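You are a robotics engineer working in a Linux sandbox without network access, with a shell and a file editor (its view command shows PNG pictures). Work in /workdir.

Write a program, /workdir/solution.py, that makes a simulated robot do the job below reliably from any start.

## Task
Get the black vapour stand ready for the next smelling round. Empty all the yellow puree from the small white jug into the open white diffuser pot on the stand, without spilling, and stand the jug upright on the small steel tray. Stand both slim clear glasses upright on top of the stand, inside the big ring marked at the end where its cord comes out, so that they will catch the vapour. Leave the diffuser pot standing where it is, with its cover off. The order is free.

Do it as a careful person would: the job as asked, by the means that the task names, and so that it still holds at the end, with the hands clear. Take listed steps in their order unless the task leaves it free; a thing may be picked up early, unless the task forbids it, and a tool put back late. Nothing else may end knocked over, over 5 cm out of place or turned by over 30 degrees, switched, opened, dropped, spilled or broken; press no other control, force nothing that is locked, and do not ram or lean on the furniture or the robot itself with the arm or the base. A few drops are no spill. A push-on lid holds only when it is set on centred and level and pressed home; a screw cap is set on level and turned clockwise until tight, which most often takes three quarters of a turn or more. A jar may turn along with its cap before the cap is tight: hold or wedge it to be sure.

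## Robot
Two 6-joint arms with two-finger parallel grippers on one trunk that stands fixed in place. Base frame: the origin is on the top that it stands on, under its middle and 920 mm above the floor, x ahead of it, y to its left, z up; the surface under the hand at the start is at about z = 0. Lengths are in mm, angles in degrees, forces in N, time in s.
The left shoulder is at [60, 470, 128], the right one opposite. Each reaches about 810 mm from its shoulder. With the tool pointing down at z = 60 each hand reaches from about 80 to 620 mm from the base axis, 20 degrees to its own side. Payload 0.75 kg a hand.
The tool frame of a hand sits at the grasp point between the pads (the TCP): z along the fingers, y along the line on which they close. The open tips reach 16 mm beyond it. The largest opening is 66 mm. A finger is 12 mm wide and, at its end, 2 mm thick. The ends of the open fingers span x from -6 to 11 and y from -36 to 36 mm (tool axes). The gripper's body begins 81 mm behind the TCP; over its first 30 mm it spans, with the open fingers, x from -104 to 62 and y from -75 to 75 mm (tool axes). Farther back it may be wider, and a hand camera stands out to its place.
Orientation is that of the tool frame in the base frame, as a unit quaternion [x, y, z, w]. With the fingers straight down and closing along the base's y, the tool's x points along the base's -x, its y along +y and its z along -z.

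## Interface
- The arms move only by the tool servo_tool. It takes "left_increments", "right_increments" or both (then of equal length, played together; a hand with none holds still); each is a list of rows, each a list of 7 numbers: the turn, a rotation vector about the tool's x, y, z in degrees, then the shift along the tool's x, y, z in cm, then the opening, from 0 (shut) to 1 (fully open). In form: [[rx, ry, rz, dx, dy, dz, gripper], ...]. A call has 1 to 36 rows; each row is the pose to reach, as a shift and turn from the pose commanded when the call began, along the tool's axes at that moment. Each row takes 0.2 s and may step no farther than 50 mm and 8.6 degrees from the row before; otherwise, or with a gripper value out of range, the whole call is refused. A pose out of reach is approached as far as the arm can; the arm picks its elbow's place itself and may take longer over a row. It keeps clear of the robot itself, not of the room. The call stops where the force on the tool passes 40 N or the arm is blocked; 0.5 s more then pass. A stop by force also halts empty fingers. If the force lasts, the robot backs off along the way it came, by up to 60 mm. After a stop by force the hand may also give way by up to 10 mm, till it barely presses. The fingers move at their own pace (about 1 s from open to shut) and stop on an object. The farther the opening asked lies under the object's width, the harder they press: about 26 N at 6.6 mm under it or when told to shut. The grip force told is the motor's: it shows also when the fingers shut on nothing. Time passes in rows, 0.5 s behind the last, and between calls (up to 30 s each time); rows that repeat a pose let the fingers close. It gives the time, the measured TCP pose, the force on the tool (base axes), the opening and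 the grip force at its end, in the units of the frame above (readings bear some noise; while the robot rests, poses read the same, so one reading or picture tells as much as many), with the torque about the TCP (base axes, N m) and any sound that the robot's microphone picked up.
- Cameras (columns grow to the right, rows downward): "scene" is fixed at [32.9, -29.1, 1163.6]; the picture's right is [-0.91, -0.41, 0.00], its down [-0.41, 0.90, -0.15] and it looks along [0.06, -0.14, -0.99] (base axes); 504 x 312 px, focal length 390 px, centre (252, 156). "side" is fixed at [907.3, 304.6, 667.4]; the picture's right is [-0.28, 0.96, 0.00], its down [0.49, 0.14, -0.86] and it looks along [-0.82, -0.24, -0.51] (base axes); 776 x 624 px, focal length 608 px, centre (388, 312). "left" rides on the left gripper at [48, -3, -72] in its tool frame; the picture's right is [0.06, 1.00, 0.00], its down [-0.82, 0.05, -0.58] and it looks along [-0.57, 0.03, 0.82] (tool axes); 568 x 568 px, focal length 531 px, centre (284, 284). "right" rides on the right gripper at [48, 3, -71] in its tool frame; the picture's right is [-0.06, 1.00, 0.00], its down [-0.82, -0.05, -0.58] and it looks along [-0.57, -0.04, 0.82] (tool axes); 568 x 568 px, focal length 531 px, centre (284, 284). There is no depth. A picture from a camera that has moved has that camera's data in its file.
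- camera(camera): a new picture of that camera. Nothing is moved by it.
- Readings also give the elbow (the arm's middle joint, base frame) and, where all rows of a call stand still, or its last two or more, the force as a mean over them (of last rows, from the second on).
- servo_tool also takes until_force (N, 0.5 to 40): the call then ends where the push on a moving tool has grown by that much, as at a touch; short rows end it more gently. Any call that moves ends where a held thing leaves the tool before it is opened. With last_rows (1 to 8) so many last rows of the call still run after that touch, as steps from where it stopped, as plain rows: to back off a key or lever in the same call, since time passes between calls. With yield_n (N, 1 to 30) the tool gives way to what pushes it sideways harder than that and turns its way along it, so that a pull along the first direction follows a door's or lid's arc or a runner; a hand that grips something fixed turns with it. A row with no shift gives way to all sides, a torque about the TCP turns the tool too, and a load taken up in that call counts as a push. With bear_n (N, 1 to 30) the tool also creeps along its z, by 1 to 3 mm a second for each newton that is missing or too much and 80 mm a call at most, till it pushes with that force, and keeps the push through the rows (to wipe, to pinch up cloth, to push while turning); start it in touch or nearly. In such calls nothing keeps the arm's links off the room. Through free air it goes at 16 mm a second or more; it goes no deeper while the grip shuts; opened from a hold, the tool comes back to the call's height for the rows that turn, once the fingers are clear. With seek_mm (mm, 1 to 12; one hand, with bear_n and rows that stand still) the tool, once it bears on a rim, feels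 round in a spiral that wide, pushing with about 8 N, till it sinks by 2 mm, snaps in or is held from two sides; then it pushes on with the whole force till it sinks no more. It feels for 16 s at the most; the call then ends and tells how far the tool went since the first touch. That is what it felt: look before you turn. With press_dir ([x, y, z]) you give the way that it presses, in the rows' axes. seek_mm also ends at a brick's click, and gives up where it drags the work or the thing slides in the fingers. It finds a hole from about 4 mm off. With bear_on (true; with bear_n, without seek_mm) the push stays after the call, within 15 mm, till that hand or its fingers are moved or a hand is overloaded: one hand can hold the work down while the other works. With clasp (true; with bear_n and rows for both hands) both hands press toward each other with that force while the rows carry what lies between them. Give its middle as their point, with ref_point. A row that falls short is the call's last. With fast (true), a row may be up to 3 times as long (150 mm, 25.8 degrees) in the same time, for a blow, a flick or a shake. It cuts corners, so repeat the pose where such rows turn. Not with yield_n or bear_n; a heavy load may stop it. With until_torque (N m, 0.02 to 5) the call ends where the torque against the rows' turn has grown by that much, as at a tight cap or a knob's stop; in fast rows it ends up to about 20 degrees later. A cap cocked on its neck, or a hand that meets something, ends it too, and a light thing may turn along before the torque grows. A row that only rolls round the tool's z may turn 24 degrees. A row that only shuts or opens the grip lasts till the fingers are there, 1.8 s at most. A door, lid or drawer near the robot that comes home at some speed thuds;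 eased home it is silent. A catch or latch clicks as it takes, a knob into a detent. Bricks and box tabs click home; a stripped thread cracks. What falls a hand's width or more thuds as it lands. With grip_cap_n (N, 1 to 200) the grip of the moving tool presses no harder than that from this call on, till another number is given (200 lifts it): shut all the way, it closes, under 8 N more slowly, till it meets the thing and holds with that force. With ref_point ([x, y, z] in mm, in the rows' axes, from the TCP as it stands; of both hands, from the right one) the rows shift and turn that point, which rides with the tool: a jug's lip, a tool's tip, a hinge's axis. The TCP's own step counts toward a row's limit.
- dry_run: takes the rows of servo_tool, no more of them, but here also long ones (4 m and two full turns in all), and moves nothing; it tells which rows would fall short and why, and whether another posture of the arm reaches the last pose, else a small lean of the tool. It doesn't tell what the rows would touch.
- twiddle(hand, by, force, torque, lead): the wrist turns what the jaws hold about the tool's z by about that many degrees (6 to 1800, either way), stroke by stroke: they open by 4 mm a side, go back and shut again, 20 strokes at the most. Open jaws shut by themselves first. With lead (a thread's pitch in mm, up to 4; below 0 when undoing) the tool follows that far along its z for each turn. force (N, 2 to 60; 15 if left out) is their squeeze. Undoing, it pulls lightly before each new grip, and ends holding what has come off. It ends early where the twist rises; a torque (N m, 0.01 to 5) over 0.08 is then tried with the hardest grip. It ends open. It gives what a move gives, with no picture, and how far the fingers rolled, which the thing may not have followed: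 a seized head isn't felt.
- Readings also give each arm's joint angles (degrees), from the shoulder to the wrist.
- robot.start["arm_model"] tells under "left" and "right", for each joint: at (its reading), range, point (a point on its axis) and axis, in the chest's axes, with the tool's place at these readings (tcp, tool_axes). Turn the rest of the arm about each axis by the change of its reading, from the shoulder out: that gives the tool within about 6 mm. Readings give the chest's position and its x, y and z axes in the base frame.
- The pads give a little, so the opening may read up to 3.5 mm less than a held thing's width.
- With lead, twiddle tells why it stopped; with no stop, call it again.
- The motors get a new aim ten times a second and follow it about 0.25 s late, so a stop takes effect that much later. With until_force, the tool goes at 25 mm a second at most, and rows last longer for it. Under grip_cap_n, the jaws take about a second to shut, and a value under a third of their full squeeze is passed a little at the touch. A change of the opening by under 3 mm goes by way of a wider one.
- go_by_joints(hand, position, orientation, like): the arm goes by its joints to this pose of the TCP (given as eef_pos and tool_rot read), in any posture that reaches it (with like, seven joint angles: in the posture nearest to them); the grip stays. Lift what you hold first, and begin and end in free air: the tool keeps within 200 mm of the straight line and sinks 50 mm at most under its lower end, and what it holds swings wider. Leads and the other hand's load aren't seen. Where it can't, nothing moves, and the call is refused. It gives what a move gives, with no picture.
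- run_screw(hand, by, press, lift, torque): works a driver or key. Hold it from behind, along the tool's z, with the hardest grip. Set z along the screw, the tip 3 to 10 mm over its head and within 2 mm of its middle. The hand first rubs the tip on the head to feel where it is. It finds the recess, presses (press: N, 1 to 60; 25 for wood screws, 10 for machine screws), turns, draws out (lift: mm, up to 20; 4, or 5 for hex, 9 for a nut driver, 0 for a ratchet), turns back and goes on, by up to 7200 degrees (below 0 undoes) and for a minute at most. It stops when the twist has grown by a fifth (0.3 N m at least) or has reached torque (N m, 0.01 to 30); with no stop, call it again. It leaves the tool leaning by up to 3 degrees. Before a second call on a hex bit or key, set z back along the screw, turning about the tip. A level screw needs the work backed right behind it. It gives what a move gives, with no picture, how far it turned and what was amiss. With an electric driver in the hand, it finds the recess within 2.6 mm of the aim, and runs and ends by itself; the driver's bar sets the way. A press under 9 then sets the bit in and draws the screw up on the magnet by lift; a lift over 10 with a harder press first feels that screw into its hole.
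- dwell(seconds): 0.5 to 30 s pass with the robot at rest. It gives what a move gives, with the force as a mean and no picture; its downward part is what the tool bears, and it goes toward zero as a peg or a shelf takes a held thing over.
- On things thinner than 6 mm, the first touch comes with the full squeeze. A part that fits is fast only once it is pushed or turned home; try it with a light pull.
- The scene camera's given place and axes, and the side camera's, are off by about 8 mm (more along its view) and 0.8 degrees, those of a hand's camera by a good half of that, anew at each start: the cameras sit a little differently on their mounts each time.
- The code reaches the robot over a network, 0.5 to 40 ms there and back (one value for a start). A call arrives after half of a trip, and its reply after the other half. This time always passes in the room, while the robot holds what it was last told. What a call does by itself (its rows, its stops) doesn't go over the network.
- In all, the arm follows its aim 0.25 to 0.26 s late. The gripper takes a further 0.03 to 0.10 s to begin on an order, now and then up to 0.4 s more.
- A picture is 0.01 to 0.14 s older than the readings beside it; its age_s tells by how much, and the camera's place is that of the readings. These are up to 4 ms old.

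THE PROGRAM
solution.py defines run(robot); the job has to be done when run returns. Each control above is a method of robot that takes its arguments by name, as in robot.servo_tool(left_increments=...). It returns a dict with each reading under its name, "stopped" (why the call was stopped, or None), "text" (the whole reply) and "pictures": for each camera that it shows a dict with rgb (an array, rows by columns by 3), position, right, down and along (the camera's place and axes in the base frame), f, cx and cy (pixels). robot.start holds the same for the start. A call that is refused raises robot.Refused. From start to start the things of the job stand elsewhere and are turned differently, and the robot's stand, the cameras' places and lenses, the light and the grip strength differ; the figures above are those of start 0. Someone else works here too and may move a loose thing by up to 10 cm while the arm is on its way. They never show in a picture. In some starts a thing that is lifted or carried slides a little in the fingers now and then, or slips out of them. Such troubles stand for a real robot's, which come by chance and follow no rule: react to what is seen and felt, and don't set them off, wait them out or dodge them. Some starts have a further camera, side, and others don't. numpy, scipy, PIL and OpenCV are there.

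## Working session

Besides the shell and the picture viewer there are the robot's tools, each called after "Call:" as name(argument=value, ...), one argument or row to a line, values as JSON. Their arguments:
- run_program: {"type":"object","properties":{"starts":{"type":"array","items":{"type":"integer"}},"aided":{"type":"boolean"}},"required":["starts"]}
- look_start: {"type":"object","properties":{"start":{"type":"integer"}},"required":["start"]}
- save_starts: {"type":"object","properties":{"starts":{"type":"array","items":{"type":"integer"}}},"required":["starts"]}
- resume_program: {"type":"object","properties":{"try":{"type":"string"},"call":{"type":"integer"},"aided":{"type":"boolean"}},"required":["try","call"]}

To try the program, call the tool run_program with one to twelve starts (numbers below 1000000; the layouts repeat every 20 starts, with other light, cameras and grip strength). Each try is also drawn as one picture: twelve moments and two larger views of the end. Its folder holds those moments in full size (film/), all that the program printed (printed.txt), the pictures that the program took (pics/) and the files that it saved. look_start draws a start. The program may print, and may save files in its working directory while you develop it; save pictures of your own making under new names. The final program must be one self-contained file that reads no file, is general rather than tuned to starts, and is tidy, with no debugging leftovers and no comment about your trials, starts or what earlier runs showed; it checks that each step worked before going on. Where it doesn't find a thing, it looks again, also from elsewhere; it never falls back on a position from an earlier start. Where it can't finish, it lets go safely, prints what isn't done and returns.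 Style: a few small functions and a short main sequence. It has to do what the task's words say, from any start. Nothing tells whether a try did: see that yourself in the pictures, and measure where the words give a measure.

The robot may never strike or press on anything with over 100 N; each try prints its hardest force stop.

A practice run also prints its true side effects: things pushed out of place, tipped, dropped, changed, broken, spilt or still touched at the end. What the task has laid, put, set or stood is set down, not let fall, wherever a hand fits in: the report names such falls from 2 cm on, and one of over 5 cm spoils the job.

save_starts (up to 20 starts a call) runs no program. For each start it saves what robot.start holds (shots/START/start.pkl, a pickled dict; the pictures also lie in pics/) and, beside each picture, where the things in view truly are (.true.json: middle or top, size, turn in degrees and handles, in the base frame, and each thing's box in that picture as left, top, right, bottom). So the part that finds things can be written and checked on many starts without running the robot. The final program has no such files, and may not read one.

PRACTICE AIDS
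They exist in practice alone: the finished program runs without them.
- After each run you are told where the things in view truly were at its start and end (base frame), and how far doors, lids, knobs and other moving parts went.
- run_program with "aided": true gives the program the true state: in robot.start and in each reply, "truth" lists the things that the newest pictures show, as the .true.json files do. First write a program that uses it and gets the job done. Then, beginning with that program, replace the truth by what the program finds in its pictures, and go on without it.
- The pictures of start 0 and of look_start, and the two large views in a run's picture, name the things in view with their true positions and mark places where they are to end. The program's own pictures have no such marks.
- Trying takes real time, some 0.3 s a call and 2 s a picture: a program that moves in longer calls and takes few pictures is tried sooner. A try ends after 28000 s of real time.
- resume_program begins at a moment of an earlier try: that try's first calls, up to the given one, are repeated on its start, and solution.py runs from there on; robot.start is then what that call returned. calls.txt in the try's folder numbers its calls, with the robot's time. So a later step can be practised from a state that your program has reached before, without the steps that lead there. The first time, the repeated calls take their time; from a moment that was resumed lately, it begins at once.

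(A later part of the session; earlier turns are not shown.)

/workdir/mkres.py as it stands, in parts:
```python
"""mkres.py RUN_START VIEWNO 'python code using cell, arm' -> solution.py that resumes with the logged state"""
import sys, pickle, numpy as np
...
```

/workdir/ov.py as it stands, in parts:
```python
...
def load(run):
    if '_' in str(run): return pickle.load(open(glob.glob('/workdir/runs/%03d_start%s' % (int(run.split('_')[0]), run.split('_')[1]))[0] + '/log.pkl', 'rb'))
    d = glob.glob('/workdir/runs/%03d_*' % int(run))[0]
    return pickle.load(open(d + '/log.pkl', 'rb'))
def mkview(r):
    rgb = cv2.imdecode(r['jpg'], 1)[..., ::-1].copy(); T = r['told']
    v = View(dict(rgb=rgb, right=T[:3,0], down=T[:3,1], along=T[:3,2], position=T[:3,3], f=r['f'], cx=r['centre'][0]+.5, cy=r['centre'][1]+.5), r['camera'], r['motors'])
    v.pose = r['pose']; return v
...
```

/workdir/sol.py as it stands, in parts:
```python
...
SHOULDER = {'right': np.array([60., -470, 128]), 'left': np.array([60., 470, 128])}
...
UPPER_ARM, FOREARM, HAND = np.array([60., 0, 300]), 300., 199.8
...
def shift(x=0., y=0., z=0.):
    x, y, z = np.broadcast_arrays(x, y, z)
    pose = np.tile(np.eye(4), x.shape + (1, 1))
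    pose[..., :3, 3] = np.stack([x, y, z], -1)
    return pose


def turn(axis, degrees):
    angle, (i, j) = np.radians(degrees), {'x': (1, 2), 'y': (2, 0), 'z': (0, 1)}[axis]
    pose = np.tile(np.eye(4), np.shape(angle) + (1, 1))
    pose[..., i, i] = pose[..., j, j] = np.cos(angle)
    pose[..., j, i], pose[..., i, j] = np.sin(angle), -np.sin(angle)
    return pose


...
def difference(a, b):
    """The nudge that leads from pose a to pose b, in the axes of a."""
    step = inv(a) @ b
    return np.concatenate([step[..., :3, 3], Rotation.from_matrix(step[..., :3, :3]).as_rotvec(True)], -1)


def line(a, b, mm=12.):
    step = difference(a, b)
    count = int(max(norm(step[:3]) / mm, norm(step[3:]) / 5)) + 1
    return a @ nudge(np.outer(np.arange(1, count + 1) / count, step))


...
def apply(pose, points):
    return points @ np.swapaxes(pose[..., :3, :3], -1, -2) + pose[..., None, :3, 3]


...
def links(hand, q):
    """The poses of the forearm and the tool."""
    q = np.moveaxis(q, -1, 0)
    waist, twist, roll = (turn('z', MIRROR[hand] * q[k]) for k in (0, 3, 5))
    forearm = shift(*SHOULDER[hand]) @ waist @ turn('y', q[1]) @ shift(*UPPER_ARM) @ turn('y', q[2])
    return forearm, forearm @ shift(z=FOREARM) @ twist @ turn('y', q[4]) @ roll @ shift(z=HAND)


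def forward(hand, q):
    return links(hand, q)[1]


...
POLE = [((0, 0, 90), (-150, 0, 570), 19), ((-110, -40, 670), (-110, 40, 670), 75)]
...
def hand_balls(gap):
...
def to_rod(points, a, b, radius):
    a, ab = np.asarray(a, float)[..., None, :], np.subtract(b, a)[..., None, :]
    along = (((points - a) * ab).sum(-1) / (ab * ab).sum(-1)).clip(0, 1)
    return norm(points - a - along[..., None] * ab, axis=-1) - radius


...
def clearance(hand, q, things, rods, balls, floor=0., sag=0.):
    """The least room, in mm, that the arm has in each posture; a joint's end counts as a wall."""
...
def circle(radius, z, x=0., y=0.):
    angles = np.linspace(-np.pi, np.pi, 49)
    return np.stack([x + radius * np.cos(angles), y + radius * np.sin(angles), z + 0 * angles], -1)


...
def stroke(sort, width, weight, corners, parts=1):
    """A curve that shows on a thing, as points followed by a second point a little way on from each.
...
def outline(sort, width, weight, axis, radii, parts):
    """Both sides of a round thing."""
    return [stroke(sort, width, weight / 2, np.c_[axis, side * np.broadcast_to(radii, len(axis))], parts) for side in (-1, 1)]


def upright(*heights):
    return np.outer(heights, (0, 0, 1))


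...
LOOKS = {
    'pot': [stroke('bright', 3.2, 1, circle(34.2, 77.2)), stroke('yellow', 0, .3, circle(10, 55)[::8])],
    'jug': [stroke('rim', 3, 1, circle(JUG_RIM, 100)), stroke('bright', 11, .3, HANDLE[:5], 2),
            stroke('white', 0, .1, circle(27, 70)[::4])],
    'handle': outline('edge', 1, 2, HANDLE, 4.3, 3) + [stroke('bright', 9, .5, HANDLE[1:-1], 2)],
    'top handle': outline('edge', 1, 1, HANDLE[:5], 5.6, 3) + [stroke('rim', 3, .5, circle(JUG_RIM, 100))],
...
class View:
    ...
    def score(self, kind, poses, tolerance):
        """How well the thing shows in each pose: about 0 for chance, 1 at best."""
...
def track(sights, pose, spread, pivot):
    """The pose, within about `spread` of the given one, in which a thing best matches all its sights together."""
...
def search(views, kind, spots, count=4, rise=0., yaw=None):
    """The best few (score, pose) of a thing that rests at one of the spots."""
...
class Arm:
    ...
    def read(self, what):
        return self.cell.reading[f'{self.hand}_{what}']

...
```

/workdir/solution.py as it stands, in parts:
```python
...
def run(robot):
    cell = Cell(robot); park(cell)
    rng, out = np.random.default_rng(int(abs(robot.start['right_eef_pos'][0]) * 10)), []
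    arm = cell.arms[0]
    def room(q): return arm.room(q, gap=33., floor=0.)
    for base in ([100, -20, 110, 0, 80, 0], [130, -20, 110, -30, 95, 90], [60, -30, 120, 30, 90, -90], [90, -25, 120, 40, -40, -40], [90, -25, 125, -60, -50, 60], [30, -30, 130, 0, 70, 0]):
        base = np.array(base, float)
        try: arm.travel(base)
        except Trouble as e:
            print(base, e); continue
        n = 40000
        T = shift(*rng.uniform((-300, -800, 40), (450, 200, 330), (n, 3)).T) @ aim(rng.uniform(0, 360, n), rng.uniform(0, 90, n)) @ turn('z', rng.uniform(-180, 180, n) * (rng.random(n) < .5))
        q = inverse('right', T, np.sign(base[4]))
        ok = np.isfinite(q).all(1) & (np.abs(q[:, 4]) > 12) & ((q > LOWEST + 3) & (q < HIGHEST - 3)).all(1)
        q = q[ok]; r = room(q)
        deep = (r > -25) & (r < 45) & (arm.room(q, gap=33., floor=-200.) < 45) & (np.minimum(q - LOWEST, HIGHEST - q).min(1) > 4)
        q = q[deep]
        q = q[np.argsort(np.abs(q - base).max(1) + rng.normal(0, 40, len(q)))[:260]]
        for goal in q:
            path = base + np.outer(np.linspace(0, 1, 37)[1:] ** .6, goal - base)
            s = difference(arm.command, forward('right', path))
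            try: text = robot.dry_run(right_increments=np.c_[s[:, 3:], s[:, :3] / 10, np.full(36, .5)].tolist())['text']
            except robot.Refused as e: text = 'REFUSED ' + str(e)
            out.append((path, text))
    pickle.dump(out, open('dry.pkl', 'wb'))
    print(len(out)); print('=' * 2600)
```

```bash
cd /workdir && cat > t20.py <<'EOF'
import pickle, re, glob, numpy as np
exec(open('/workdir/sol.py').read())
np.set_printoptions(precision=0, suppress=True, linewidth=200)
free, hit = [], []
for f in glob.glob('/workdir/runs/*/dry.pkl'):
  for p,t in pickle.load(open(f,'rb')):
    m = re.search(r'\(row (\d+): ([^;]*); short by ([\d.]+) mm and ([\d.]+)', t)
    if not m: free += list(p[12::2]) + [p[-1]]
    elif 'body' in m.group(2):
        k = int(m.group(1)) - 1
        free += list(p[max(0,k-6):max(0,k-1)]); hit.append(p[k])
free, hit = np.array(free), np.array(hit)
def room(q): return clearance('right', q, {'robot': np.eye(4)}, POLE, hand_balls(33.), floor=-200)
if __name__ == '__main__':
    rf, rh = room(free), room(hit)
    print(len(free), len(hit))
    print('free pct', np.percentile(rf, [0, 1, 5, 10, 25, 50])); print('hit pct', np.percentile(rh, [0, 5, 25, 50, 75, 90, 95, 99, 100]))
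    for k in np.argsort(-rh)[:45]:
        F, T = links('right', hit[k])
        print('%.0f' % rh[k], hit[k], 'tcp', T[:3,3], 'wrist', (T@shift(z=-HAND))[:3,3], 'elbow', F[:3,3], 'x', (T[:3,0]*10))
    print(room(np.array([[129.3, -7.1, 128.2, -37.9, 115.2, 145.2]])))
EOF
python3 t20.py; grep -A14 "> grasp right jug (148.4" <(sed -E 's/ +/ /g' runs/011_start9/printed.txt) | cut -c1-170 | grep -E "slide|travel|TEXT"
```

```text
16277 457
free pct [-22.  -6.   5.  11.  26.  43.]
hit pct [-34. -22. -12.  -6.   4.  15.  27.  40.  52.]
52 [140.  -4. 136. -20.  92. 150.] tcp [   6. -333.   95.] wrist [-139. -300.  229.] elbow [  30. -444.  431.] x [-7. -0. -7.]
46 [136. -18. 140.  -9.  81. 122.] tcp [ -21. -350.   92.] wrist [ -97. -319.  275.] elbow [  88. -496.  432.] x [-9. -3. -3.]
44 [  26.   -1.  141.   26.   86. -148.] tcp [ 131. -337.   76.] wrist [ 284. -360.  202.] elbow [ 108. -447.  429.] x [ 6. -3. -8.]
40 [ 36.  -1. 136.  -1.  90.  -1.] tcp [ 164. -401.   74.] wrist [ 277. -314.  214.] elbow [ 106. -437.  429.] x [-6. -4.  7.]
40 [109.  -6. 138.  21. 101. -49.] tcp [ -40. -397.  122.] wrist [ -22. -231.  232.] elbow [  50. -442.  432.] x [ 9. -3.  3.]
39 [115.   9. 133. -15.  91. 118.] tcp [  48. -324.   60.] wrist [ -63. -205.  177.] elbow [  14. -372.  414.] x [-8. -3. -5.]
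39 [100.   3. 134.  12.  98. -49.] tcp [  -0. -361.   93.] wrist [  12. -195.  203.] elbow [  47. -395.  424.] x [ 8. -3.  4.]
36 [-23.  -8. 150.  49.  77.  74.] tcp [ 238. -386.   83.] wrist [ 246. -550.  197.] elbow [  76. -477.  433.] x [6. 5. 6.]
35 [133.   3. 128.  13.  90. -12.] tcp [ -95. -371.   81.] wrist [-147. -248.  229.] elbow [   9. -415.  425.] x [ 7. -4.  6.]
34 [  88.    7.  153. -117.  -74.   17.] tcp [-106. -330.   55.] wrist [  68. -274.  134.] elbow [  64. -372.  418.] x [ 4.  2. -9.]
34 [ 138.  -16.  145. -136.  -84.   27.] tcp [-132. -484.  119.] wrist [ -94. -332.  243.] elbow [  79. -487.  433.] x [-1.  6. -8.]
33 [ 149.  -12.  152. -103.  -64.   41.] tcp [-212. -508.  108.] wrist [-101. -372.  203.] elbow [  62. -471.  434.] x [ 3.  4. -9.]
33 [144. -32. 151.  14.  43. -32.] tcp [-133. -370.   79.] wrist [ -65. -379.  266.] elbow [ 146. -533.  415.] x [ 9. -2. -3.]
31 [121.   8. 149. -52.  83. 159.] tcp [ 133. -290.   69.] wrist [ -54. -284.  139.] elbow [   6. -382.  416.] x [-4. -0. -9.]
31 [ 49.   0. 152. -57.  77. -16.] tcp [ 267. -479.   72.] wrist [ 192. -318.  163.] elbow [  99. -424.  428.] x [ 0. -5.  9.]
29 [  83.    2.  142. -154.  -83.   14.] tcp [ -12. -339.   61.] wrist [  92. -224.  187.] elbow [  69. -403.  426.] x [ 3.  5. -8.]
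29 [-25.  26. 127.  -3. 108. -58.] tcp [ 168. -530.   73.] wrist [ 350. -604.  105.] elbow [ 227. -547.  372.] x [-4. -7.  5.]
28 [107.  12. 147. -47.  88. 162.] tcp [ 168. -328.   74.] wrist [  -8. -251.  130.] elbow [  24. -355.  409.] x [ -3.   1. -10.]
28 [   5.   -9.  147.   30.   69. -145.] tcp [ 190. -363.   51.] wrist [ 270. -450.  211.] elbow [  70. -469.  434.] x [ 5. -6. -6.]
28 [130. -20. 160. -83. -45.  12.] tcp [-208. -367.  105.] wrist [ -33. -357.  201.] elbow [  91. -507.  430.] x [ 4.  6. -7.]
28 [145.  -1. 125.  19.  84.  49.] tcp [-153. -399.   92.] wrist [-188. -295.  259.] elbow [  14. -438.  429.] x [-1. -9.  5.]
27 [ 107.  -32.  165.   72.   59. -124.] tcp [-140. -374.  100.] wrist [  27. -364.  210.] elbow [  92. -574.  414.] x [ 5.  0. -8.]
27 [ 43. -29. 154.  22.  57.   7.] tcp [ 126. -321.   57.] wrist [ 170. -367.  247.] elbow [  -9. -535.  419.] x [-9. -4.  1.]
26 [162.   8. 123.  -5.  88.  83.] tcp [-128. -390.   64.] wrist [-252. -369.  219.] elbow [ -37. -439.  417.] x [ -2. -10.   0.]
26 [160. -14. 157. -47.  68.  75.] tcp [   4. -305.   57.] wrist [ -95. -413.  193.] elbow [  72. -474.  434.] x [ 5. -8. -3.]
25 [ 128.   -4.  152.   80.   59. -144.] tcp [-211. -392.   72.] wrist [ -61. -313.  176.] elbow [  36. -438.  431.] x [ 5.  3. -9.]
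25 [  7. -22. 147. -14.  71. -29.] tcp [ 201. -498.   69.] wrist [ 247. -446.  256.] elbow [   4. -477.  429.] x [-7. -6.  3.]
24 [ 156.    8.  138. -112.  -72.   34.] tcp [-234. -535.   76.] wrist [-185. -363.  167.] elbow [ -33. -430.  417.] x [ 1.  4. -9.]
24 [  54.  -51.  141.   21.  112. -103.] tcp [  22. -407.  190.] wrist [ 122. -384.  361.] elbow [ -53. -627.  365.] x [ 8. -3. -4.]
23 [115.  -2. 163. -71. -60.  19.] tcp [-188. -326.   69.] wrist [  -4. -335.  146.] elbow [  38. -423.  430.] x [ 4. -0. -9.]
22 [ 62. -39. 139.  17. 111.  40.] tcp [  34. -400.  183.] wrist [ 131. -336.  346.] elbow [  -8. -597.  398.] x [-8. -3.  6.]
20 [ 69. -10. 155.  55.  88. 155.] tcp [ -59. -325.  116.] wrist [ 126. -302.  188.] elbow [  63. -463.  434.] x [ 1.  8. -5.]
20 [ 139.  -40.  166.   69.   65. -111.] tcp [-146. -514.  118.] wrist [ -12. -406.  221.] elbow [ 170. -567.  396.] x [ 5.  2. -9.]
20 [  21.  -12.  146. -150.  -84.   19.] tcp [ 124. -340.   87.] wrist [ 257. -394.  226.] elbow [  56. -472.  434.] x [ 7. -1. -7.]
19 [143. -32. 150.  -1.  65.  42.] tcp [ -54. -380.   71.] wrist [ -65. -376.  271.] elbow [ 145. -534.  415.] x [  2. -10.   0.]
18 [109.   9. 135. -12.  99. 132.] tcp [  64. -357.   83.] wrist [ -31. -205.  172.] elbow [  26. -371.  415.] x [-7. -1. -7.]
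17 [ 90.   1. 118. -93. -60.  63.] tcp [-109.  -56.  230.] wrist [  63. -142.  286.] elbow [  61. -407.  427.] x [  3.  -1. -10.]
17 [125.   0. 135.   9. 102.  32.] tcp [ -27. -399.  110.] wrist [ -97. -246.  217.] elbow [  25. -421.  428.] x [-2. -6.  8.]
16 [ 147.  -39.  161.   58.   99. -128.] tcp [ -56. -594.  168.] wrist [ -36. -409.  240.] elbow [ 178. -546.  400.] x [ 1.  4. -9.]
16 [  98.   -3.  119. -124.  -33.  107.] tcp [-90. -49. 169.] wrist [  16. -159.  298.] elbow [  54. -425.  431.] x [ 4. -5. -8.]
16 [107. -34. 155.  59. 103. 124.] tcp [-115. -469.  193.] wrist [  20. -336.  256.] elbow [  94. -583.  410.] x [-7.  6.  3.]
16 [125. -22. 148.  -1.  73.   3.] tcp [  -5. -370.   63.] wrist [ -47. -319.  252.] elbow [  93. -516.  429.] x [ 5. -8.  3.]
16 [160. -15. 143. 164. -93. -98.] tcp [  -7. -387.  105.] wrist [-146. -396.  248.] elbow [  76. -476.  433.] x [ -1. -10.  -1.]
15 [114. -30. 169. -85. -45.  48.] tcp [-150. -341.   92.] wrist [  20. -378.  192.] elbow [  98. -558.  419.] x [ 5. -1. -9.]
15 [ 65.  10. 134.  -1.  88. -46.] tcp [ 117. -356.   46.] wrist [ 179. -210.  167.] elbow [ 107. -367.  412.] x [ 5. -7.  6.]
[23.]
 178 312 #107 travel right [129.3 -7.1 128.2 -37.9 115.2 145.2] at [ 60.6 -294.8 196. ]
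 182 321 #111 slide to [ 61.9 -297.1 97.7] err [-0.6 1.8 1.9] F [-1.4, 3.0, 6.1] w 33.1
 184 325 #113 slide to [ 102. -307.5 78.3] err [-2.5 -0. -0.3] F [-4.1, 2.1, 5.1] w 33.1
 185 328 #115 TEXT right hand out of reach, approached as far as the arm can: row 2 (row 2: the arm would meet the robot's body; short by 8.0 mm and 0.0 degrees)
 185 328 #115 slide to [ 133.3 -315.1 64.9] err [-27.9 7.5 10.9] F [-3.4, 2.0, 5.9] w 33.1
```

```bash
cd /workdir && cat > t21.py <<'EOF'
exec(open('/workdir/t20.py').read().split("if __name__")[0])
from scipy.optimize import minimize
np.set_printoptions(precision=1, suppress=True, linewidth=200)
rf = room(free)
rng = np.random.default_rng(0)
free = free[rng.permutation(len(free))[:6000]]
Q = np.vstack([free, hit]); Y = np.r_[np.ones(len(free)), -np.ones(len(hit))]; W = np.where(Y > 0, 1, 5.)
F, T = links('right', Q)
S = SHOULDER['right']
def rod(p, a, b):
    return to_rod(p, a, b, 0)
def model(x, parts=False):
    balls = x[:4 * NB].reshape(NB, 4); b = x[4 * NB:]
    pts = np.concatenate([apply(T, balls[:, :3]), apply(T, balls[:, :3] * (1, -1, 1))], 1); r = np.r_[balls[:, 3], balls[:, 3]]
    d = [rod(pts, (b[0], -470, b[1]), (b[0], -470, b[2])) - r - 60,
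         rod(pts, (b[3], -470, b[4]), (b[5], -470, b[6])) - r - b[7],
         rod(pts, S, F[:, :3, 3]) - r - b[8],
         rod(pts, (0, 0, b[9]), (-150, 0, 570)) - r - b[10]]
    d = np.stack(d, 1)
    return d if parts else d.min((1, 2))
def loss(x):
    return (W * np.logaddexp(0, -Y * model(x) / 4)).sum() / len(Q) + 1e-6 * ((x - x0) ** 2).sum()
NB = 5
x0 = np.r_[[0, 10, 0, 35], [0, 30, -60, 40], [-70, 5, -105, 40], [0, 5, -160, 45], [45, 5, -80, 30], [60, 20, 110], [-20, 40, -90, 40, 45], 30, 0, 30].astype(float)
r = minimize(loss, x0, method='L-BFGS-B', options=dict(maxiter=60, eps=.2))
x = r.x; print(r.fun); print(x[:4 * NB].reshape(NB, 4)); print(x[4 * NB:])
m = model(x); print('free', np.percentile(m[Y > 0], [0, .5, 1, 2, 5, 10, 25])); print('hit', np.percentile(m[Y < 0], [0, 5, 25, 50, 75, 90, 95, 99, 100]))
d = model(x, True)[Y < 0]; k = d.reshape(len(d), -1).argmin(1); print(np.bincount((k // (2 * NB)) * NB + k % NB, minlength=4 * NB).reshape(4, NB))
np.save('guard.npy', x)
EOF
time OMP_NUM_THREADS=1 python3 t21.py
```

```text
0.22623498599947678
[[   2.3   33.3   -4.7   58.8]
 [   2.2   41.6  -77.7   79.4]
 [ -95.2   10.4 -115.1   58.4]
 [   2.2   -5.  -190.2   67.8]
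 [  58.1    6.4 -100.4   47.7]]
[ 79.4  19.9  46.3  14.5  23.7 -85.6   2.4  69.4  12.6  74.  -15.7]
free [-21.1 -12.3  -9.   -5.3   0.7   8.4  30.7]
hit [-31.1 -23.1 -15.1 -10.9  -6.6  -1.8   2.6  16.6 107.7]
[[ 12  16   2   1   1]
 [ 20  11   0   2   2]
 [ 13   5   2   1   1]
 [131 144  67  18   8]]
real	3m22.542s
user	3m2.053s
sys	0m1.175s
```

```bash
cd /workdir && cat > t22.py <<'EOF'
exec(open('/workdir/t20.py').read().split("if __name__")[0])
from scipy.optimize import least_squares
import sys
np.set_printoptions(precision=1, suppress=True, linewidth=200)
B = hand_balls(33.)
def pole_room(q):
    F, T = links('right', q)
    pts = np.concatenate([apply(T, B[:, :3]), apply(F, np.outer(np.arange(5) * 60, (0, 0, 1)))], 1)
    return (np.min([to_rod(pts, *r) for r in POLE + [((0,0,0),(0,0,90),45)]], 0) - np.r_[B[:, 3], [35] * 5]).min(1)
pf, ph = pole_room(free), pole_room(hit)
print('pole-near hits', (ph < 50).sum(), np.percentile(ph[ph < 50], [0, 25, 50, 75, 90, 95, 99, 100]))
print('pole-near free', np.percentile(pf[pf < 50], [0, 1, 5, 10, 25, 50]))
free, hit = free[(pf > 50) & (room(free) < 90)], hit[ph > 50]
print(len(free), len(hit))
import matplotlib; matplotlib.use('Agg'); import matplotlib.pyplot as plt
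fig, ax = plt.subplots(2, 3, figsize=(15, 9))
for j, z in enumerate((0, -90, -200)):
    for q, c, s in ((free, 'g', 2), (hit, 'r', 14)):
        p = (forward('right', q) @ shift(z=z))[:, :3, 3] - SHOULDER['right'] * (1, 1, 0)
        ax[0, j].scatter(p[:, 0], p[:, 1], c=c, s=s); ax[1, j].scatter(np.hypot(p[:, 0], p[:, 1]), p[:, 2], c=c, s=s)
plt.tight_layout(); plt.savefig('v/g.png', dpi=70)
pickle.dump((free, hit), open('base.pkl', 'wb'))
EOF
OMP_NUM_THREADS=1 python3 t22.py
```

```text
pole-near hits 368 [-33.7 -13.7  -8.7  -0.1   6.9   9.8  13.9  17.4]
pole-near free [-26.8 -12.8  -4.2   0.7   9.6  22.2]
11088 89Traceback (most recent call last):
  File "/workdir/t22.py", line 15, in <module>
    import matplotlib; matplotlib.use('Agg'); import matplotlib.pyplot as plt
    ^^^^^^^^^^^^^^^^^
ModuleNotFoundError: No module named 'matplotlib'
```

```bash
cd /workdir && python3 - <<'EOF'
s = open('solution.py').read()
s = s.replace("rng.uniform((-300, -800, 40), (450, 200, 330), (n, 3))", "rng.uniform((-220, -700, 30), (340, -200, 200), (n, 3))")
s = s.replace("deep = (r > -25) & (r < 45) & (arm.room(q, gap=33., floor=-200.) < 45)", "deep = (r > -25) & (arm.room(q, gap=33., floor=-200.) < 30)")
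s = s.replace("** .6, goal", "** .4, goal").replace("n = 40000", "n = 60000")
open('solution.py', 'w').write(s)
EOF
```

```text
(no output)
```

Call:
run_program(
  starts=[29],
  aided=true,
)

```text
start 29: the program ran to its end; ended at 130 s after 1585 calls; force stops 0; side effects: none; picture: runs/014_start29/film.png
truly, at the start (base frame, mm): milk jug middle [151.0, -268.0, 50.0], turned -88.0 degrees; mist diffuser middle [288.0, 58.0, 114.0], turned -42.0 degrees; catch tray top [272.0, -256.0, 4.0], turned 93.0 degrees; aroma glass middle [98.0, 60.0, 49.0], turned -79.0 degrees; second vapour ring top [296.0, 23.0, 75.0], turned -90.0 degrees; aroma glass middle [136.0, 218.0, 49.0], turned 111.0 degrees; black photo camera middle [275.0, -568.0, 56.0], turned -165.0 degrees; diffuser cover middle [480.0, 330.0, 52.0], turned -90.0 degrees; pencil middle [280.0, 625.0, 4.0], turned -2.0 degrees; grinder catch tray middle [272.0, -256.0, 7.0], turned 93.0 degrees; black tasting cup middle [585.0, 506.0, 50.0], turned -90.0 degrees; black vapour stand cord middle [456.0, -486.0, -48.0]; pear juice test tube middle [592.0, 387.0, 54.0], turned -92.0 degrees; pear juice test tube middle [607.0, -496.0, 54.0], turned -91.0 degrees; water test tube middle [607.0, -524.0, 54.0], turned -91.0 degrees; water test tube middle [591.0, 359.0, 54.0], turned -92.0 degrees
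truly, at the end (base frame, mm): milk jug middle [151.0, -268.0, 50.0], turned -88.0 degrees; mist diffuser middle [288.0, 58.0, 114.0], turned -42.0 degrees; catch tray top [272.0, -256.0, 4.0], turned 93.0 degrees; aroma glass middle [98.0, 60.0, 49.0], turned -79.0 degrees; second vapour ring top [296.0, 23.0, 75.0], turned -90.0 degrees; aroma glass middle [136.0, 218.0, 49.0], turned 111.0 degrees; grinder catch tray middle [272.0, -256.0, 7.0], turned 93.0 degrees; black photo camera middle [275.0, -568.0, 56.0], turned -165.0 degrees; black vapour stand cord middle [456.0, -486.0, -48.0]; diffuser cover middle [480.0, 330.0, 52.0], turned -90.0 degrees; pencil middle [280.0, 625.0, 4.0], turned -2.0 degrees; black tasting cup middle [610.0, -350.0, 50.0], turned -90.0 degrees; pear juice test tube middle [607.0, -496.0, 54.0], turned -91.0 degrees; black tasting cup middle [585.0, 506.0, 50.0], turned -90.0 degrees; water test tube middle [607.0, -524.0, 54.0], turned -91.0 degrees; pear juice test tube middle [592.0, 387.0, 54.0], turned -92.0 degrees
=========================================================================================================================================================================================================================================================================================================================================================================================================================================================================================================================================================================================================================================================================================================================================================================================================================================================================================================================================================================================================================================================================================================================================================================================================================================================================================================================================================================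==========================================================================================================================================================================================================================================================================================================================================================================================================================================================================================================================================================================================================================================================================================================================================================================================================================================================================================================================================================================================================================================================================================================================================================================================================================
```

```bash
cd /workdir && sed -i '/import matplotlib/,/savefig/d' t22.py && cat >> t22.py <<'EOF'
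img = np.full((800, 1200, 3), 255, np.uint8)
for j, z in enumerate((0, -90, -200)):
    for q, c, s in ((free, (0, 160, 0), 0), (hit, (0, 0, 255), 2)):
        p = (forward('right', q) @ shift(z=z))[:, :3, 3] - SHOULDER['right'] * (1, 1, 0)
        for x, y, h in p:
            if max(abs(x), abs(y)) < 330: cv2.circle(img, (int(200 + 400 * j + x * .6), int(200 - y * .6)), s, c, -1)
            if np.hypot(x, y) < 390 and h < 390: cv2.circle(img, (int(400 * j + np.hypot(x, y)), int(799 - h)), s, c, -1)
    cv2.circle(img, (200 + 400 * j, 200), 60, (0, 0, 0), 1); cv2.line(img, (400 * j, 400), (400 * j, 800), 0)
cv2.imwrite('v/g.png', img)
print(np.percentile(room(hit), [0, 25, 50, 75, 90, 95, 100]))
EOF
OMP_NUM_THREADS=1 python3 t22.py
```

```text
pole-near hits 379 [-33.7 -13.4  -8.4   0.2   7.4   9.8  13.9  17.4]
pole-near free [-26.8 -12.8  -4.1   1.   10.1  22.9]
26312 623
[-23.6   4.1  18.2  28.7  36.7  41.7  89.8]
```

View /workdir/v/g.png

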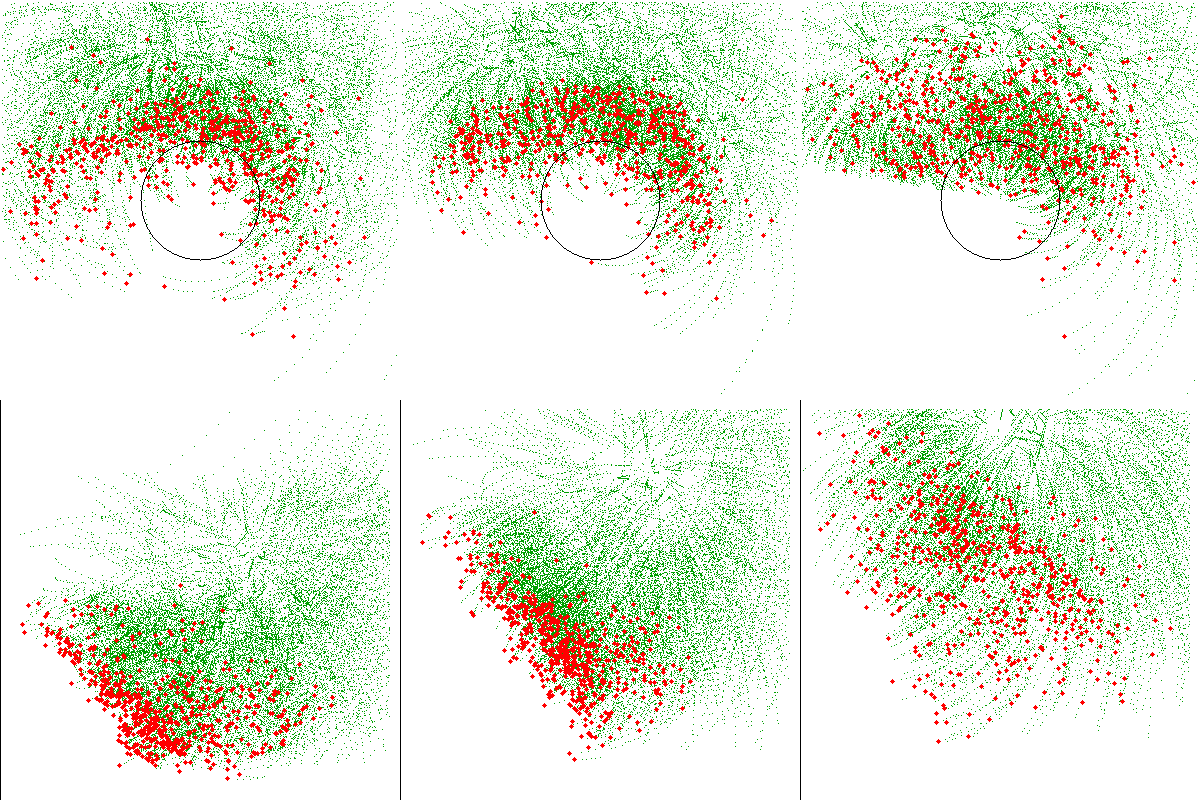

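```bash
cd /workdir && cat > t23.py <<'EOF'
import pickle, numpy as np
exec(open('/workdir/sol.py').read())
from scipy.optimize import minimize
np.set_printoptions(precision=1, suppress=True, linewidth=200)
free, hit = pickle.load(open('base.pkl', 'rb'))
B = hand_balls(33.)
def pts(q): return np.float32(apply(forward('right', q), B[:, :3]))
def model(x, P): return np.minimum((to_rod(P, (x[0], -470, x[1]), (x[2], -470, x[3]), x[4]) - B[:, 3]).min(1), (to_rod(P, (60, -470, 0), (60, -470, x[5]), x[6]) - B[:, 3]).min(1))
x0 = np.array([60, 20, -80, 20, 110, 120, 70.])
Pf, Ph = pts(free), pts(hit)
Pf = Pf[model(x0, Pf) < 45][::2]; print(len(Pf))
def loss(x): return (np.logaddexp(0, -model(x, Pf) / 4).sum() + 6 * np.logaddexp(0, model(x, Ph) / 4).sum()) / 1000
r = minimize(loss, x0, method='Powell', options=dict(maxiter=6, xtol=.5)); x = r.x; print(r.fun, x)
print('free', np.percentile(model(x, Pf), [0, 1, 5, 10, 25, 50])); print('hit', np.percentile(model(x, Ph), [0, 5, 25, 50, 75, 90, 95, 99, 100]))
T = forward('right', hit); m = model(x, Ph)
for k in np.argsort(-m)[:12]: print('%.0f' % m[k], hit[k], T[k, :3, 3], T[k, :3, 2], T[k, :3, 0])
EOF
time OMP_NUM_THREADS=1 python3 t23.py
```

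```text
5044
6.265569883302767 [  88.8   21.4 -116.3   -3.9  111.7   49.6  113.8]
free [-51.3 -23.7 -13.5  -7.6   3.4  16.4]
hit [-51.5 -27.5 -16.9  -7.4   0.6   8.2  12.7  47.1 105.2]
105 [ 43.4  12.4 120.7 158.  -80.2  39.9] [ 286.9 -357.2   46.6] [-0.1 -0.6 -0.8] [ 1.   0.2 -0.3]
104 [  5.2   8.4 124.2 129.8 -97.7 -36.2] [ 291.4 -601.7  137.9] [-0.5 -0.8 -0.4] [ 0.2  0.3 -0.9]
99 [  8.7  12.9 122.6 134.8 -92.  -34.3] [ 309.5 -574.9   99.5] [-0.4 -0.8 -0.5] [ 0.2  0.4 -0.9]
70 [ 119.4  -54.7  140.  -149.2  -75.8  -47.3] [-100.7 -387.   213.3] [-0.6  0.  -0.8] [-0.8  0.3  0.6]
58 [ 16.2  10.3 130.9 141.3 -89.2 -15.5] [ 268.7 -539.2   78.6] [-0.4 -0.8 -0.5] [ 0.4  0.3 -0.8]
54 [-19.6   4.3 140.4 119.1 -68.5 -16.3] [ 216.4 -698.3   65.6] [-0.4 -0.7 -0.6] [ 0.6  0.3 -0.8]
48 [ 166.9  -22.1  135.1 -144.4  -94.7  -25.3] [-103.  -550.9  168.7] [ 0.3 -0.7 -0.7] [-1.  -0.2 -0.2]
44 [ 11.   20.7 130.2 138.4 -85.3 -15.4] [ 267.8 -564.4   38.8] [-0.5 -0.8 -0.4] [ 0.3  0.3 -0.9]
40 [109.5 -41.  146.8 -34.5 114.3 131.2] [ 151.4 -419.4  190. ] [ 0.7 -0.4 -0.6] [-0.6  0.2 -0.8]
38 [102.2 -42.6 144.3 -31.3 114.  131.5] [ 147.8 -426.9  192.3] [ 0.6 -0.4 -0.7] [-0.6  0.4 -0.7]
38 [ 36.1 -42.2 145.3 139.1 -77.4  58.7] [ 251.7 -488.2  169.3] [ 0.4 -0.5 -0.8] [ 0.9 -0.1  0.5]
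36 [  98.5  -29.2  149.3   38.9  115.1 -141.3] [ -55.7 -465.3  189.3] [-0.5 -0.8 -0.4] [ 0.2  0.3 -0.9]
real	0m16.785s
user	0m15.688s
sys	0m0.579s
```

```bash
cd /workdir && cat > t23.py <<'EOF'
import pickle, numpy as np
exec(open('/workdir/sol.py').read())
from scipy.optimize import least_squares
np.set_printoptions(precision=1, suppress=True, linewidth=200)
free, hit = pickle.load(open('base.pkl', 'rb'))
Tf, Th = forward('right', free), forward('right', hit)
def model(x, T):
    b = x[:16].reshape(4, 4); y = x[16:]
    P = apply(T, np.vstack([b[:, :3], b[:, :3] * (1, -1, 1)])); r = np.r_[b[:, 3], b[:, 3]]
    return np.minimum((to_rod(P, (y[0], -470, y[1]), (y[2], -470, y[3]), y[4]) - r).min(1), (to_rod(P, (y[5], -470, y[6]), (y[7], -470, y[8]), 70) - r).min(1))
for x0 in ([0, 20, 0, 40, 0, 20, -80, 60, -70, 5, -105, 45, 0, 5, -160, 45, 70, 20, -110, 10, 85, 60, 20, 60, 130], [0, 5, 0, 55, 0, 5, -60, 60, -70, 5, -105, 45, 40, 5, -90, 45, 0, 30, -100, 30, 70, 60, 20, 60, 50]):
    x0 = np.array(x0, float)
    F = Tf[model(x0, Tf) < 60][::2]
    def res(x): return np.r_[np.sqrt(np.logaddexp(0, -model(x, F) / 3)), np.sqrt(6 * np.logaddexp(0, model(x, Th).clip(max=25) / 3)), (x - x0) / 30]
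    r = least_squares(res, x0, diff_step=None, x_scale=10, max_nfev=80); x = r.x
    print(len(F), r.cost, x[:16].reshape(4, 4), x[16:])
    print('free', np.percentile(model(x, F), [0, 1, 5, 10, 25, 50])); print('hit', np.percentile(model(x, Th), [0, 5, 25, 50, 75, 90, 95, 99, 100]))
EOF
time OMP_NUM_THREADS=1 python3 t23.py
```

```text
6508 2312.000902571025 [[   3.9   29.9   -2.2  -15.6]
 [  -0.3   29.5  -71.5   19.1]
 [ -55.5   -0.  -127.8   22.6]
 [ -21.3   -2.1 -145.4   31.8]] [ 66.5  16.8 -84.7 -13.8 154.7  59.9  20.   53.5 164.8]
free [-52.6 -18.   -7.9  -2.2   8.5  25. ]
hit [-60.4 -25.9 -14.1  -6.7  -1.2   3.9   6.8  43.3 115.3]
4797 2597.336903418068 [[   2.2   25.6   -0.    59.1]
 [   1.2   39.1  -51.4   78.7]
 [ -78.2   31.3 -128.4   58.7]
 [ -17.1    0.  -112.2  122.3]] [ -1.2  25.6 -97.7  35.7  40.4  77.5  22.4  50.4  43.9]
free [-41.6 -18.6 -10.1  -4.6   4.9  17.9]
hit [-48.3 -22.3 -12.6  -6.5  -1.    4.9  12.4  45.3 104.5]
real	0m54.048s
user	0m52.094s
sys	0m0.289s
```

```bash
cd /workdir && cat ov.py; python3 ov.py 11_9 60 62 65 66 67 69
```

```text
"""overlay: python3 ov.py RUN n n n ... -> v/ov.png"""
import sys, pickle, glob, cv2, numpy as np
exec(open('/workdir/sol.py').read())
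def load(run):
    if '_' in str(run): return pickle.load(open(glob.glob('/workdir/runs/%03d_start%s' % (int(run.split('_')[0]), run.split('_')[1]))[0] + '/log.pkl', 'rb'))
    d = glob.glob('/workdir/runs/%03d_*' % int(run))[0]
    return pickle.load(open(d + '/log.pkl', 'rb'))
def mkview(r):
    rgb = cv2.imdecode(r['jpg'], 1)[..., ::-1].copy(); T = r['told']
    v = View(dict(rgb=rgb, right=T[:3,0], down=T[:3,1], along=T[:3,2], position=T[:3,3], f=r['f'], cx=r['centre'][0]+.5, cy=r['centre'][1]+.5), r['camera'], r['motors'])
    v.pose = r['pose']; return v
def _ig(view,tool,w):
    finger = np.vstack([(36, 46, -50), *FINGER, (-24.4, 37.4, -65), (0, 90, -65)]) + (0, w / 2 - 33, 0)
    for side in (-1, 1): view.ignore(apply(tool, finger * (1, side, 1)))
View.ignore_fingers=_ig
def draw(im, v, kind, pose, col=(0,0,255), s=1):
    for sort, w, _, pts in LOOKS[kind]:
        rel = inv(v.pose) @ pose
        if (apply(rel, pts[0][:, :3])[:,2] < 20).any(): continue
        for u in v.trace(rel, pts)[0]:
            if np.abs(u).max() < 5000: cv2.circle(im, (int((u[0]+.5)*s*16), int((u[1]+.5)*s*16)), 20, col, -1, cv2.LINE_AA, 4)
def bright(rgb, g=.65):
    return np.ascontiguousarray((255*(rgb[..., ::-1]/255.)**g).astype(np.uint8))
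def sheet(ims, cols=3, size=568):
    ims = [cv2.resize(i, (size, int(i.shape[0]*size/i.shape[1]))) for i in ims]
    ims = [np.pad(i, ((0, size-i.shape[0]), (0,0), (0,0))) for i in ims]
    cols = min(cols, len(ims))
    while len(ims) % cols: ims.append(0*ims[0])
    return np.vstack([np.hstack(ims[k:k+cols]) for k in range(0, len(ims), cols)])
if __name__ == '__main__':
    L = load(sys.argv[1]); ims = []
    for n in map(int, sys.argv[2:]):
        r = L['views'][n]; v = mkview(r); im = bright(v.rgb)
        held = [h[0] for h in r['held']]
        for name, pose in r['things'].items():
            if kind_of(name) in LOOKS and name not in held:
                draw(im, v, kind_of(name) if pose[2,2]>.5 or 'glass' not in name else 'lying glass', pose)
                if name == 'jug': draw(im, v, 'handle', pose, (0,255,0))
        for name, grip, tool in r['held']:
            draw(im, v, kind_of(name), tool @ inv(grip), (255,0,255))
            if name == 'jug': draw(im, v, 'handle', tool @ inv(grip), (0,255,0))
        cv2.putText(im, '%s %d' % (r['camera'], n), (5, 20), 0, .7, (0,255,255), 2); ims.append(im)
    cv2.imwrite('/workdir/v/ov.png', sheet(ims, 3 if len(ims) != 4 else 2, 568 if len(ims) <= 6 else 420))
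```

View /workdir/v/ov.png

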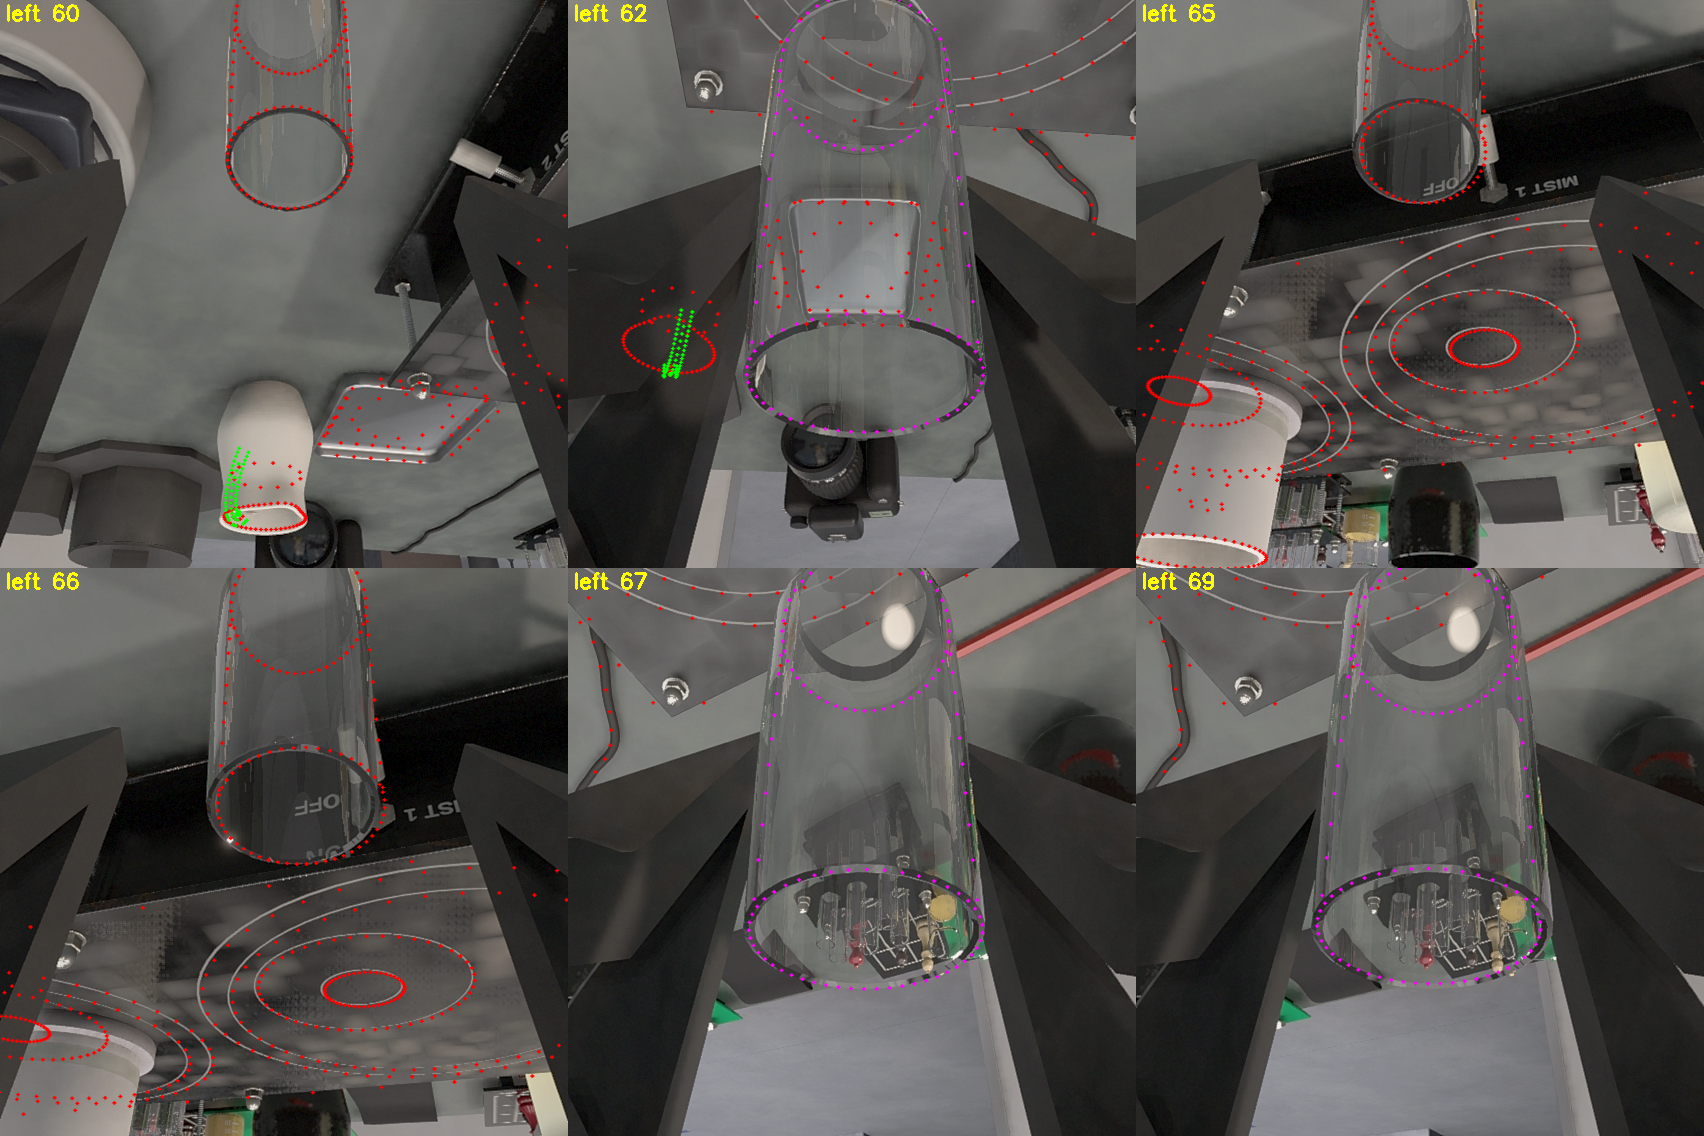

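```bash
cd /workdir && cat > t24.py <<'EOF'
import sys; sys.argv = sys.argv[:1]
exec(open('/workdir/ov.py').read().split("if __name__")[0])
import os
np.set_printoptions(precision=1, suppress=True, linewidth=200)
if not os.path.exists('heldglass.pkl'):
    cases = []
    for f in sorted(glob.glob('runs/*/log.pkl')):
        L = pickle.load(open(f, 'rb')); last = None
        for n, r in enumerate(L['views']):
            if r.get('held') and 'glass' in r['held'][0][0] and r['camera'] in SHOULDER and r['held'][0][0] != last:
                last = r['held'][0][0]; cases.append((f[5:-8] + '_%d' % n, r))
    pickle.dump(cases, open('heldglass.pkl', 'wb'))
cases = pickle.load(open('heldglass.pkl', 'rb')); print(len(cases))
V = {
 'glass': LOOKS['glass'],
 'a glass': [stroke('line', 1.3, 1, circle(16.3, 98)), *outline('edge', 1, 1, upright(95, 20), (17, 20), 10), stroke('edge', 1, .3, circle(19.6, 18))],
 'b glass': [stroke('line', 1.2, 1, circle(16.5, 98)), *outline('edge', .6, 1, upright(95, 20), (17.1, 19.8), 10)],
 'c glass': [stroke('edge', .5, .7, circle(15.9, 98)), stroke('edge', .5, .7, circle(17, 98)), *outline('edge', .6, 1, upright(95, 20), (17.1, 19.8), 10), stroke('edge', 1, .3, circle(19.6, 18))],
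}
LOOKS.update(V)
rng = np.random.default_rng(1)
for look in V:
    print(look); E = []
    for name, r in cases:
        v = mkview(r); _, grip, tool = r['held'][0]; v.ignore_fingers(tool, 34)
        pose, pivot = tool @ inv(grip), shift(*grip[:3, 3]); row = []
        for tilt in (0, 14):
            start = pose @ pivot @ turn('y', tilt * rng.choice((-1, 1))) @ inv(pivot)
            seen = track([(v, look)], start, np.array([3, 1, 6, 1, 7, 1]), pivot)
            d = difference(pose @ pivot, seen @ pivot)
            row += [d[2], d[4], 100 * v.score(look, start[None], 1.)[0], 100 * v.score(look, seen[None], .5)[0]]
        E.append(row)
    E = np.array(E); print(E.T.round().astype(int))
EOF
time OMP_NUM_THREADS=1 python3 t24.py
```

```text
Traceback (most recent call last):
  File "/workdir/t24.py", line 9, in <module>
    for n, r in enumerate(L['views']):
                          ~^^^^^^^^^
TypeError: list indices must be integers or slices, not str

real	0m1.797s
user	0m1.147s
sys	0m0.515s
```

```bash
cd /workdir && sed -i "s/L = pickle.load(open(f, 'rb')); last = None/L = pickle.load(open(f, 'rb')); last = None\n        if isinstance(L, list): continue/" t24.py && time OMP_NUM_THREADS=1 python3 t24.py
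```

```text
24
glass
[[ -2 -22  -1   1  -1  -1  -4  -7  -2  -1  -2  -1  -1  -1  -1  -5  -5  -5  -1  -1  -6  -1  -1  -7]
 [  0   2   1   1   1  -1   8  10   0   0   6   0   1   1   0   9   7   9   1   1   8  -5   1   7]
 [ 55  24  52  37  52  51  36  46  59  58  41  54  47  56  56  51  45  43  49  60  41  38  58  52]
 [ 55  60  52  50  47  50  56  53  60  57  42  54  53  56  54  56  51  49  56  59  57  48  53  46]
 [ -6 -20  -5  -2  -4  -3  -4  -5  -5  -3  -3  -4  -1  -1  -3  -3  -3  -4  -2  -4  -7  -1  -1  -5]
 [ 12   7  -9  14 -10  -7   9  -9  12  -6   6   8   0   1  -8  -7  -7  -9   1  -7  12  -6   0   9]
 [ 24  26  26  45  25  24  42  28  44  27  39  46  32  37  28  33  26  25  35  33  42  26  39  44]
 [ 52  55  62  48  60  53  58  44  59  58  42  55  55  56  59  55  49  50  56  57  58  50  53  47]]
a glass
[[ -2 -22 -14   1  -7  -9  -5  -8  -6  -3  -3  -4   0  -1  -6  -6  -5  -7  -1  -1  -8  -1   0  -7]
 [  0   2   5   0  10  13   7   9  11   2   6   8   0   1   8  11   8  -3   2   1   9  -1   0   6]
 [ 49  26  48  41  43  46  38  42  52  50  39  48  47  50  50  45  44  43  44  51  41  46  55  53]
 [ 47  58  54  41  51  58  56  56  55  52  45  52  51  55  55  55  47  60  57  51  61  49  51  50]
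 [ -5  -1  -6  -5  -6  -9  -5  -7  -5  -4  -5  -5   0  -2  -4  -6  -6  -5  -2  -4  -6   0   0  -5]
 [ 10  14  21 -13 -14  14   8 -12  12  12  14  11   0   1 -10 -12  12  18   6  -7  11  14   1   9]
 [ 34  32  40  22  25  36  43  31  42  54  40  46  30  39  31  33  40  46  49  39  44  45  52  48]
 [ 45  38  49  60  58  57  58  51  54  53  43  55  51  53  57  59  47  50  54  50  54  48  53  50]]
b glass
[[ -4 -22  -6  -3  -8  -8  -6  -8  -6  -4  -3  -6  -1  -3  -6  -5  -7  -8  -1  -1  -7  -1  -1  -3]
 [ -6   4  -5  -6  -6  17   5  11  11  14   2   6   1   2 -10  12  13  -3   2   3  10  -1   1   4]
 [ 44  20  44  39  40  42  34  38  47  45  35  46  40  44  46  37  40  39  38  48  36  46  55  48]
 [ 53  58  57  48  60  53  62  57  55  51  44  54  53  55  62  55  54  66  54  50  52  53  53  49]
 [ -7 -21  -6  -3  -6  -8  -7  -7  -5  -4   2  -4  -9  -4  -5  -4  -6  -8  -3  -1  -4  -1  -3  -3]
 [ -7   7  20  15 -15  17  -3 -13  13  14  19  -6 -32  -5  16  14  17  -3  -2   3  14  13  -3  -3]
 [ 33  27  39  41  19  35  19  28  40  52  37  28  23  37  49  42  41  26  24  40  43  47  32  32]
 [ 56  57  51  48  64  52  68  56  54  54  43  52  56  51  54  53  51  67  53  50  49  51  52  48]]
c glass
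[[ -3 -23 -16  -3  -7  -9  -6  -8  -6  -4  -4  -7  -2  -3  -6  -7  -6  -7  -2  -2  -6  -2  -1  -3]
 [  1   1   6   9  11  12   9   9  13   1   9   5   2   3  12  10  12   9   2   2  10   1   1   3]
 [ 53  32  53  51  50  49  42  48  53  52  48  53  53  54  52  50  49  47  51  53  46  55  62  60]
 [ 53  65  68  57  59  69  67  60  64  56  58  67  61  60  62  61  61  60  61  55  57  59  60  61]
 [ -7 -11  -4  -6  -5  -9  -6  -7  -6  -6   4  -7  -3  -3  -5  -8  -8  -7  -3  -6  -7  -3  -3  -4]
 [ 14 -27  18 -11  17  12  10  18  14 -10  19   4  11  -7  13 -10  -7  -3  11 -11  -7  -6  -4   2]
 [ 45  39  49  30  50  43  48  44  54  36  50  38  58  45  53  39  38  36  58  44  30  41  44  44]
 [ 53  60  55  71  57  66  67  60  64  61  58  66  55  59  63  69  58  71  59  61  60  62  62  59]]
real	3m10.063s
user	3m6.146s
sys	0m5.970s
```

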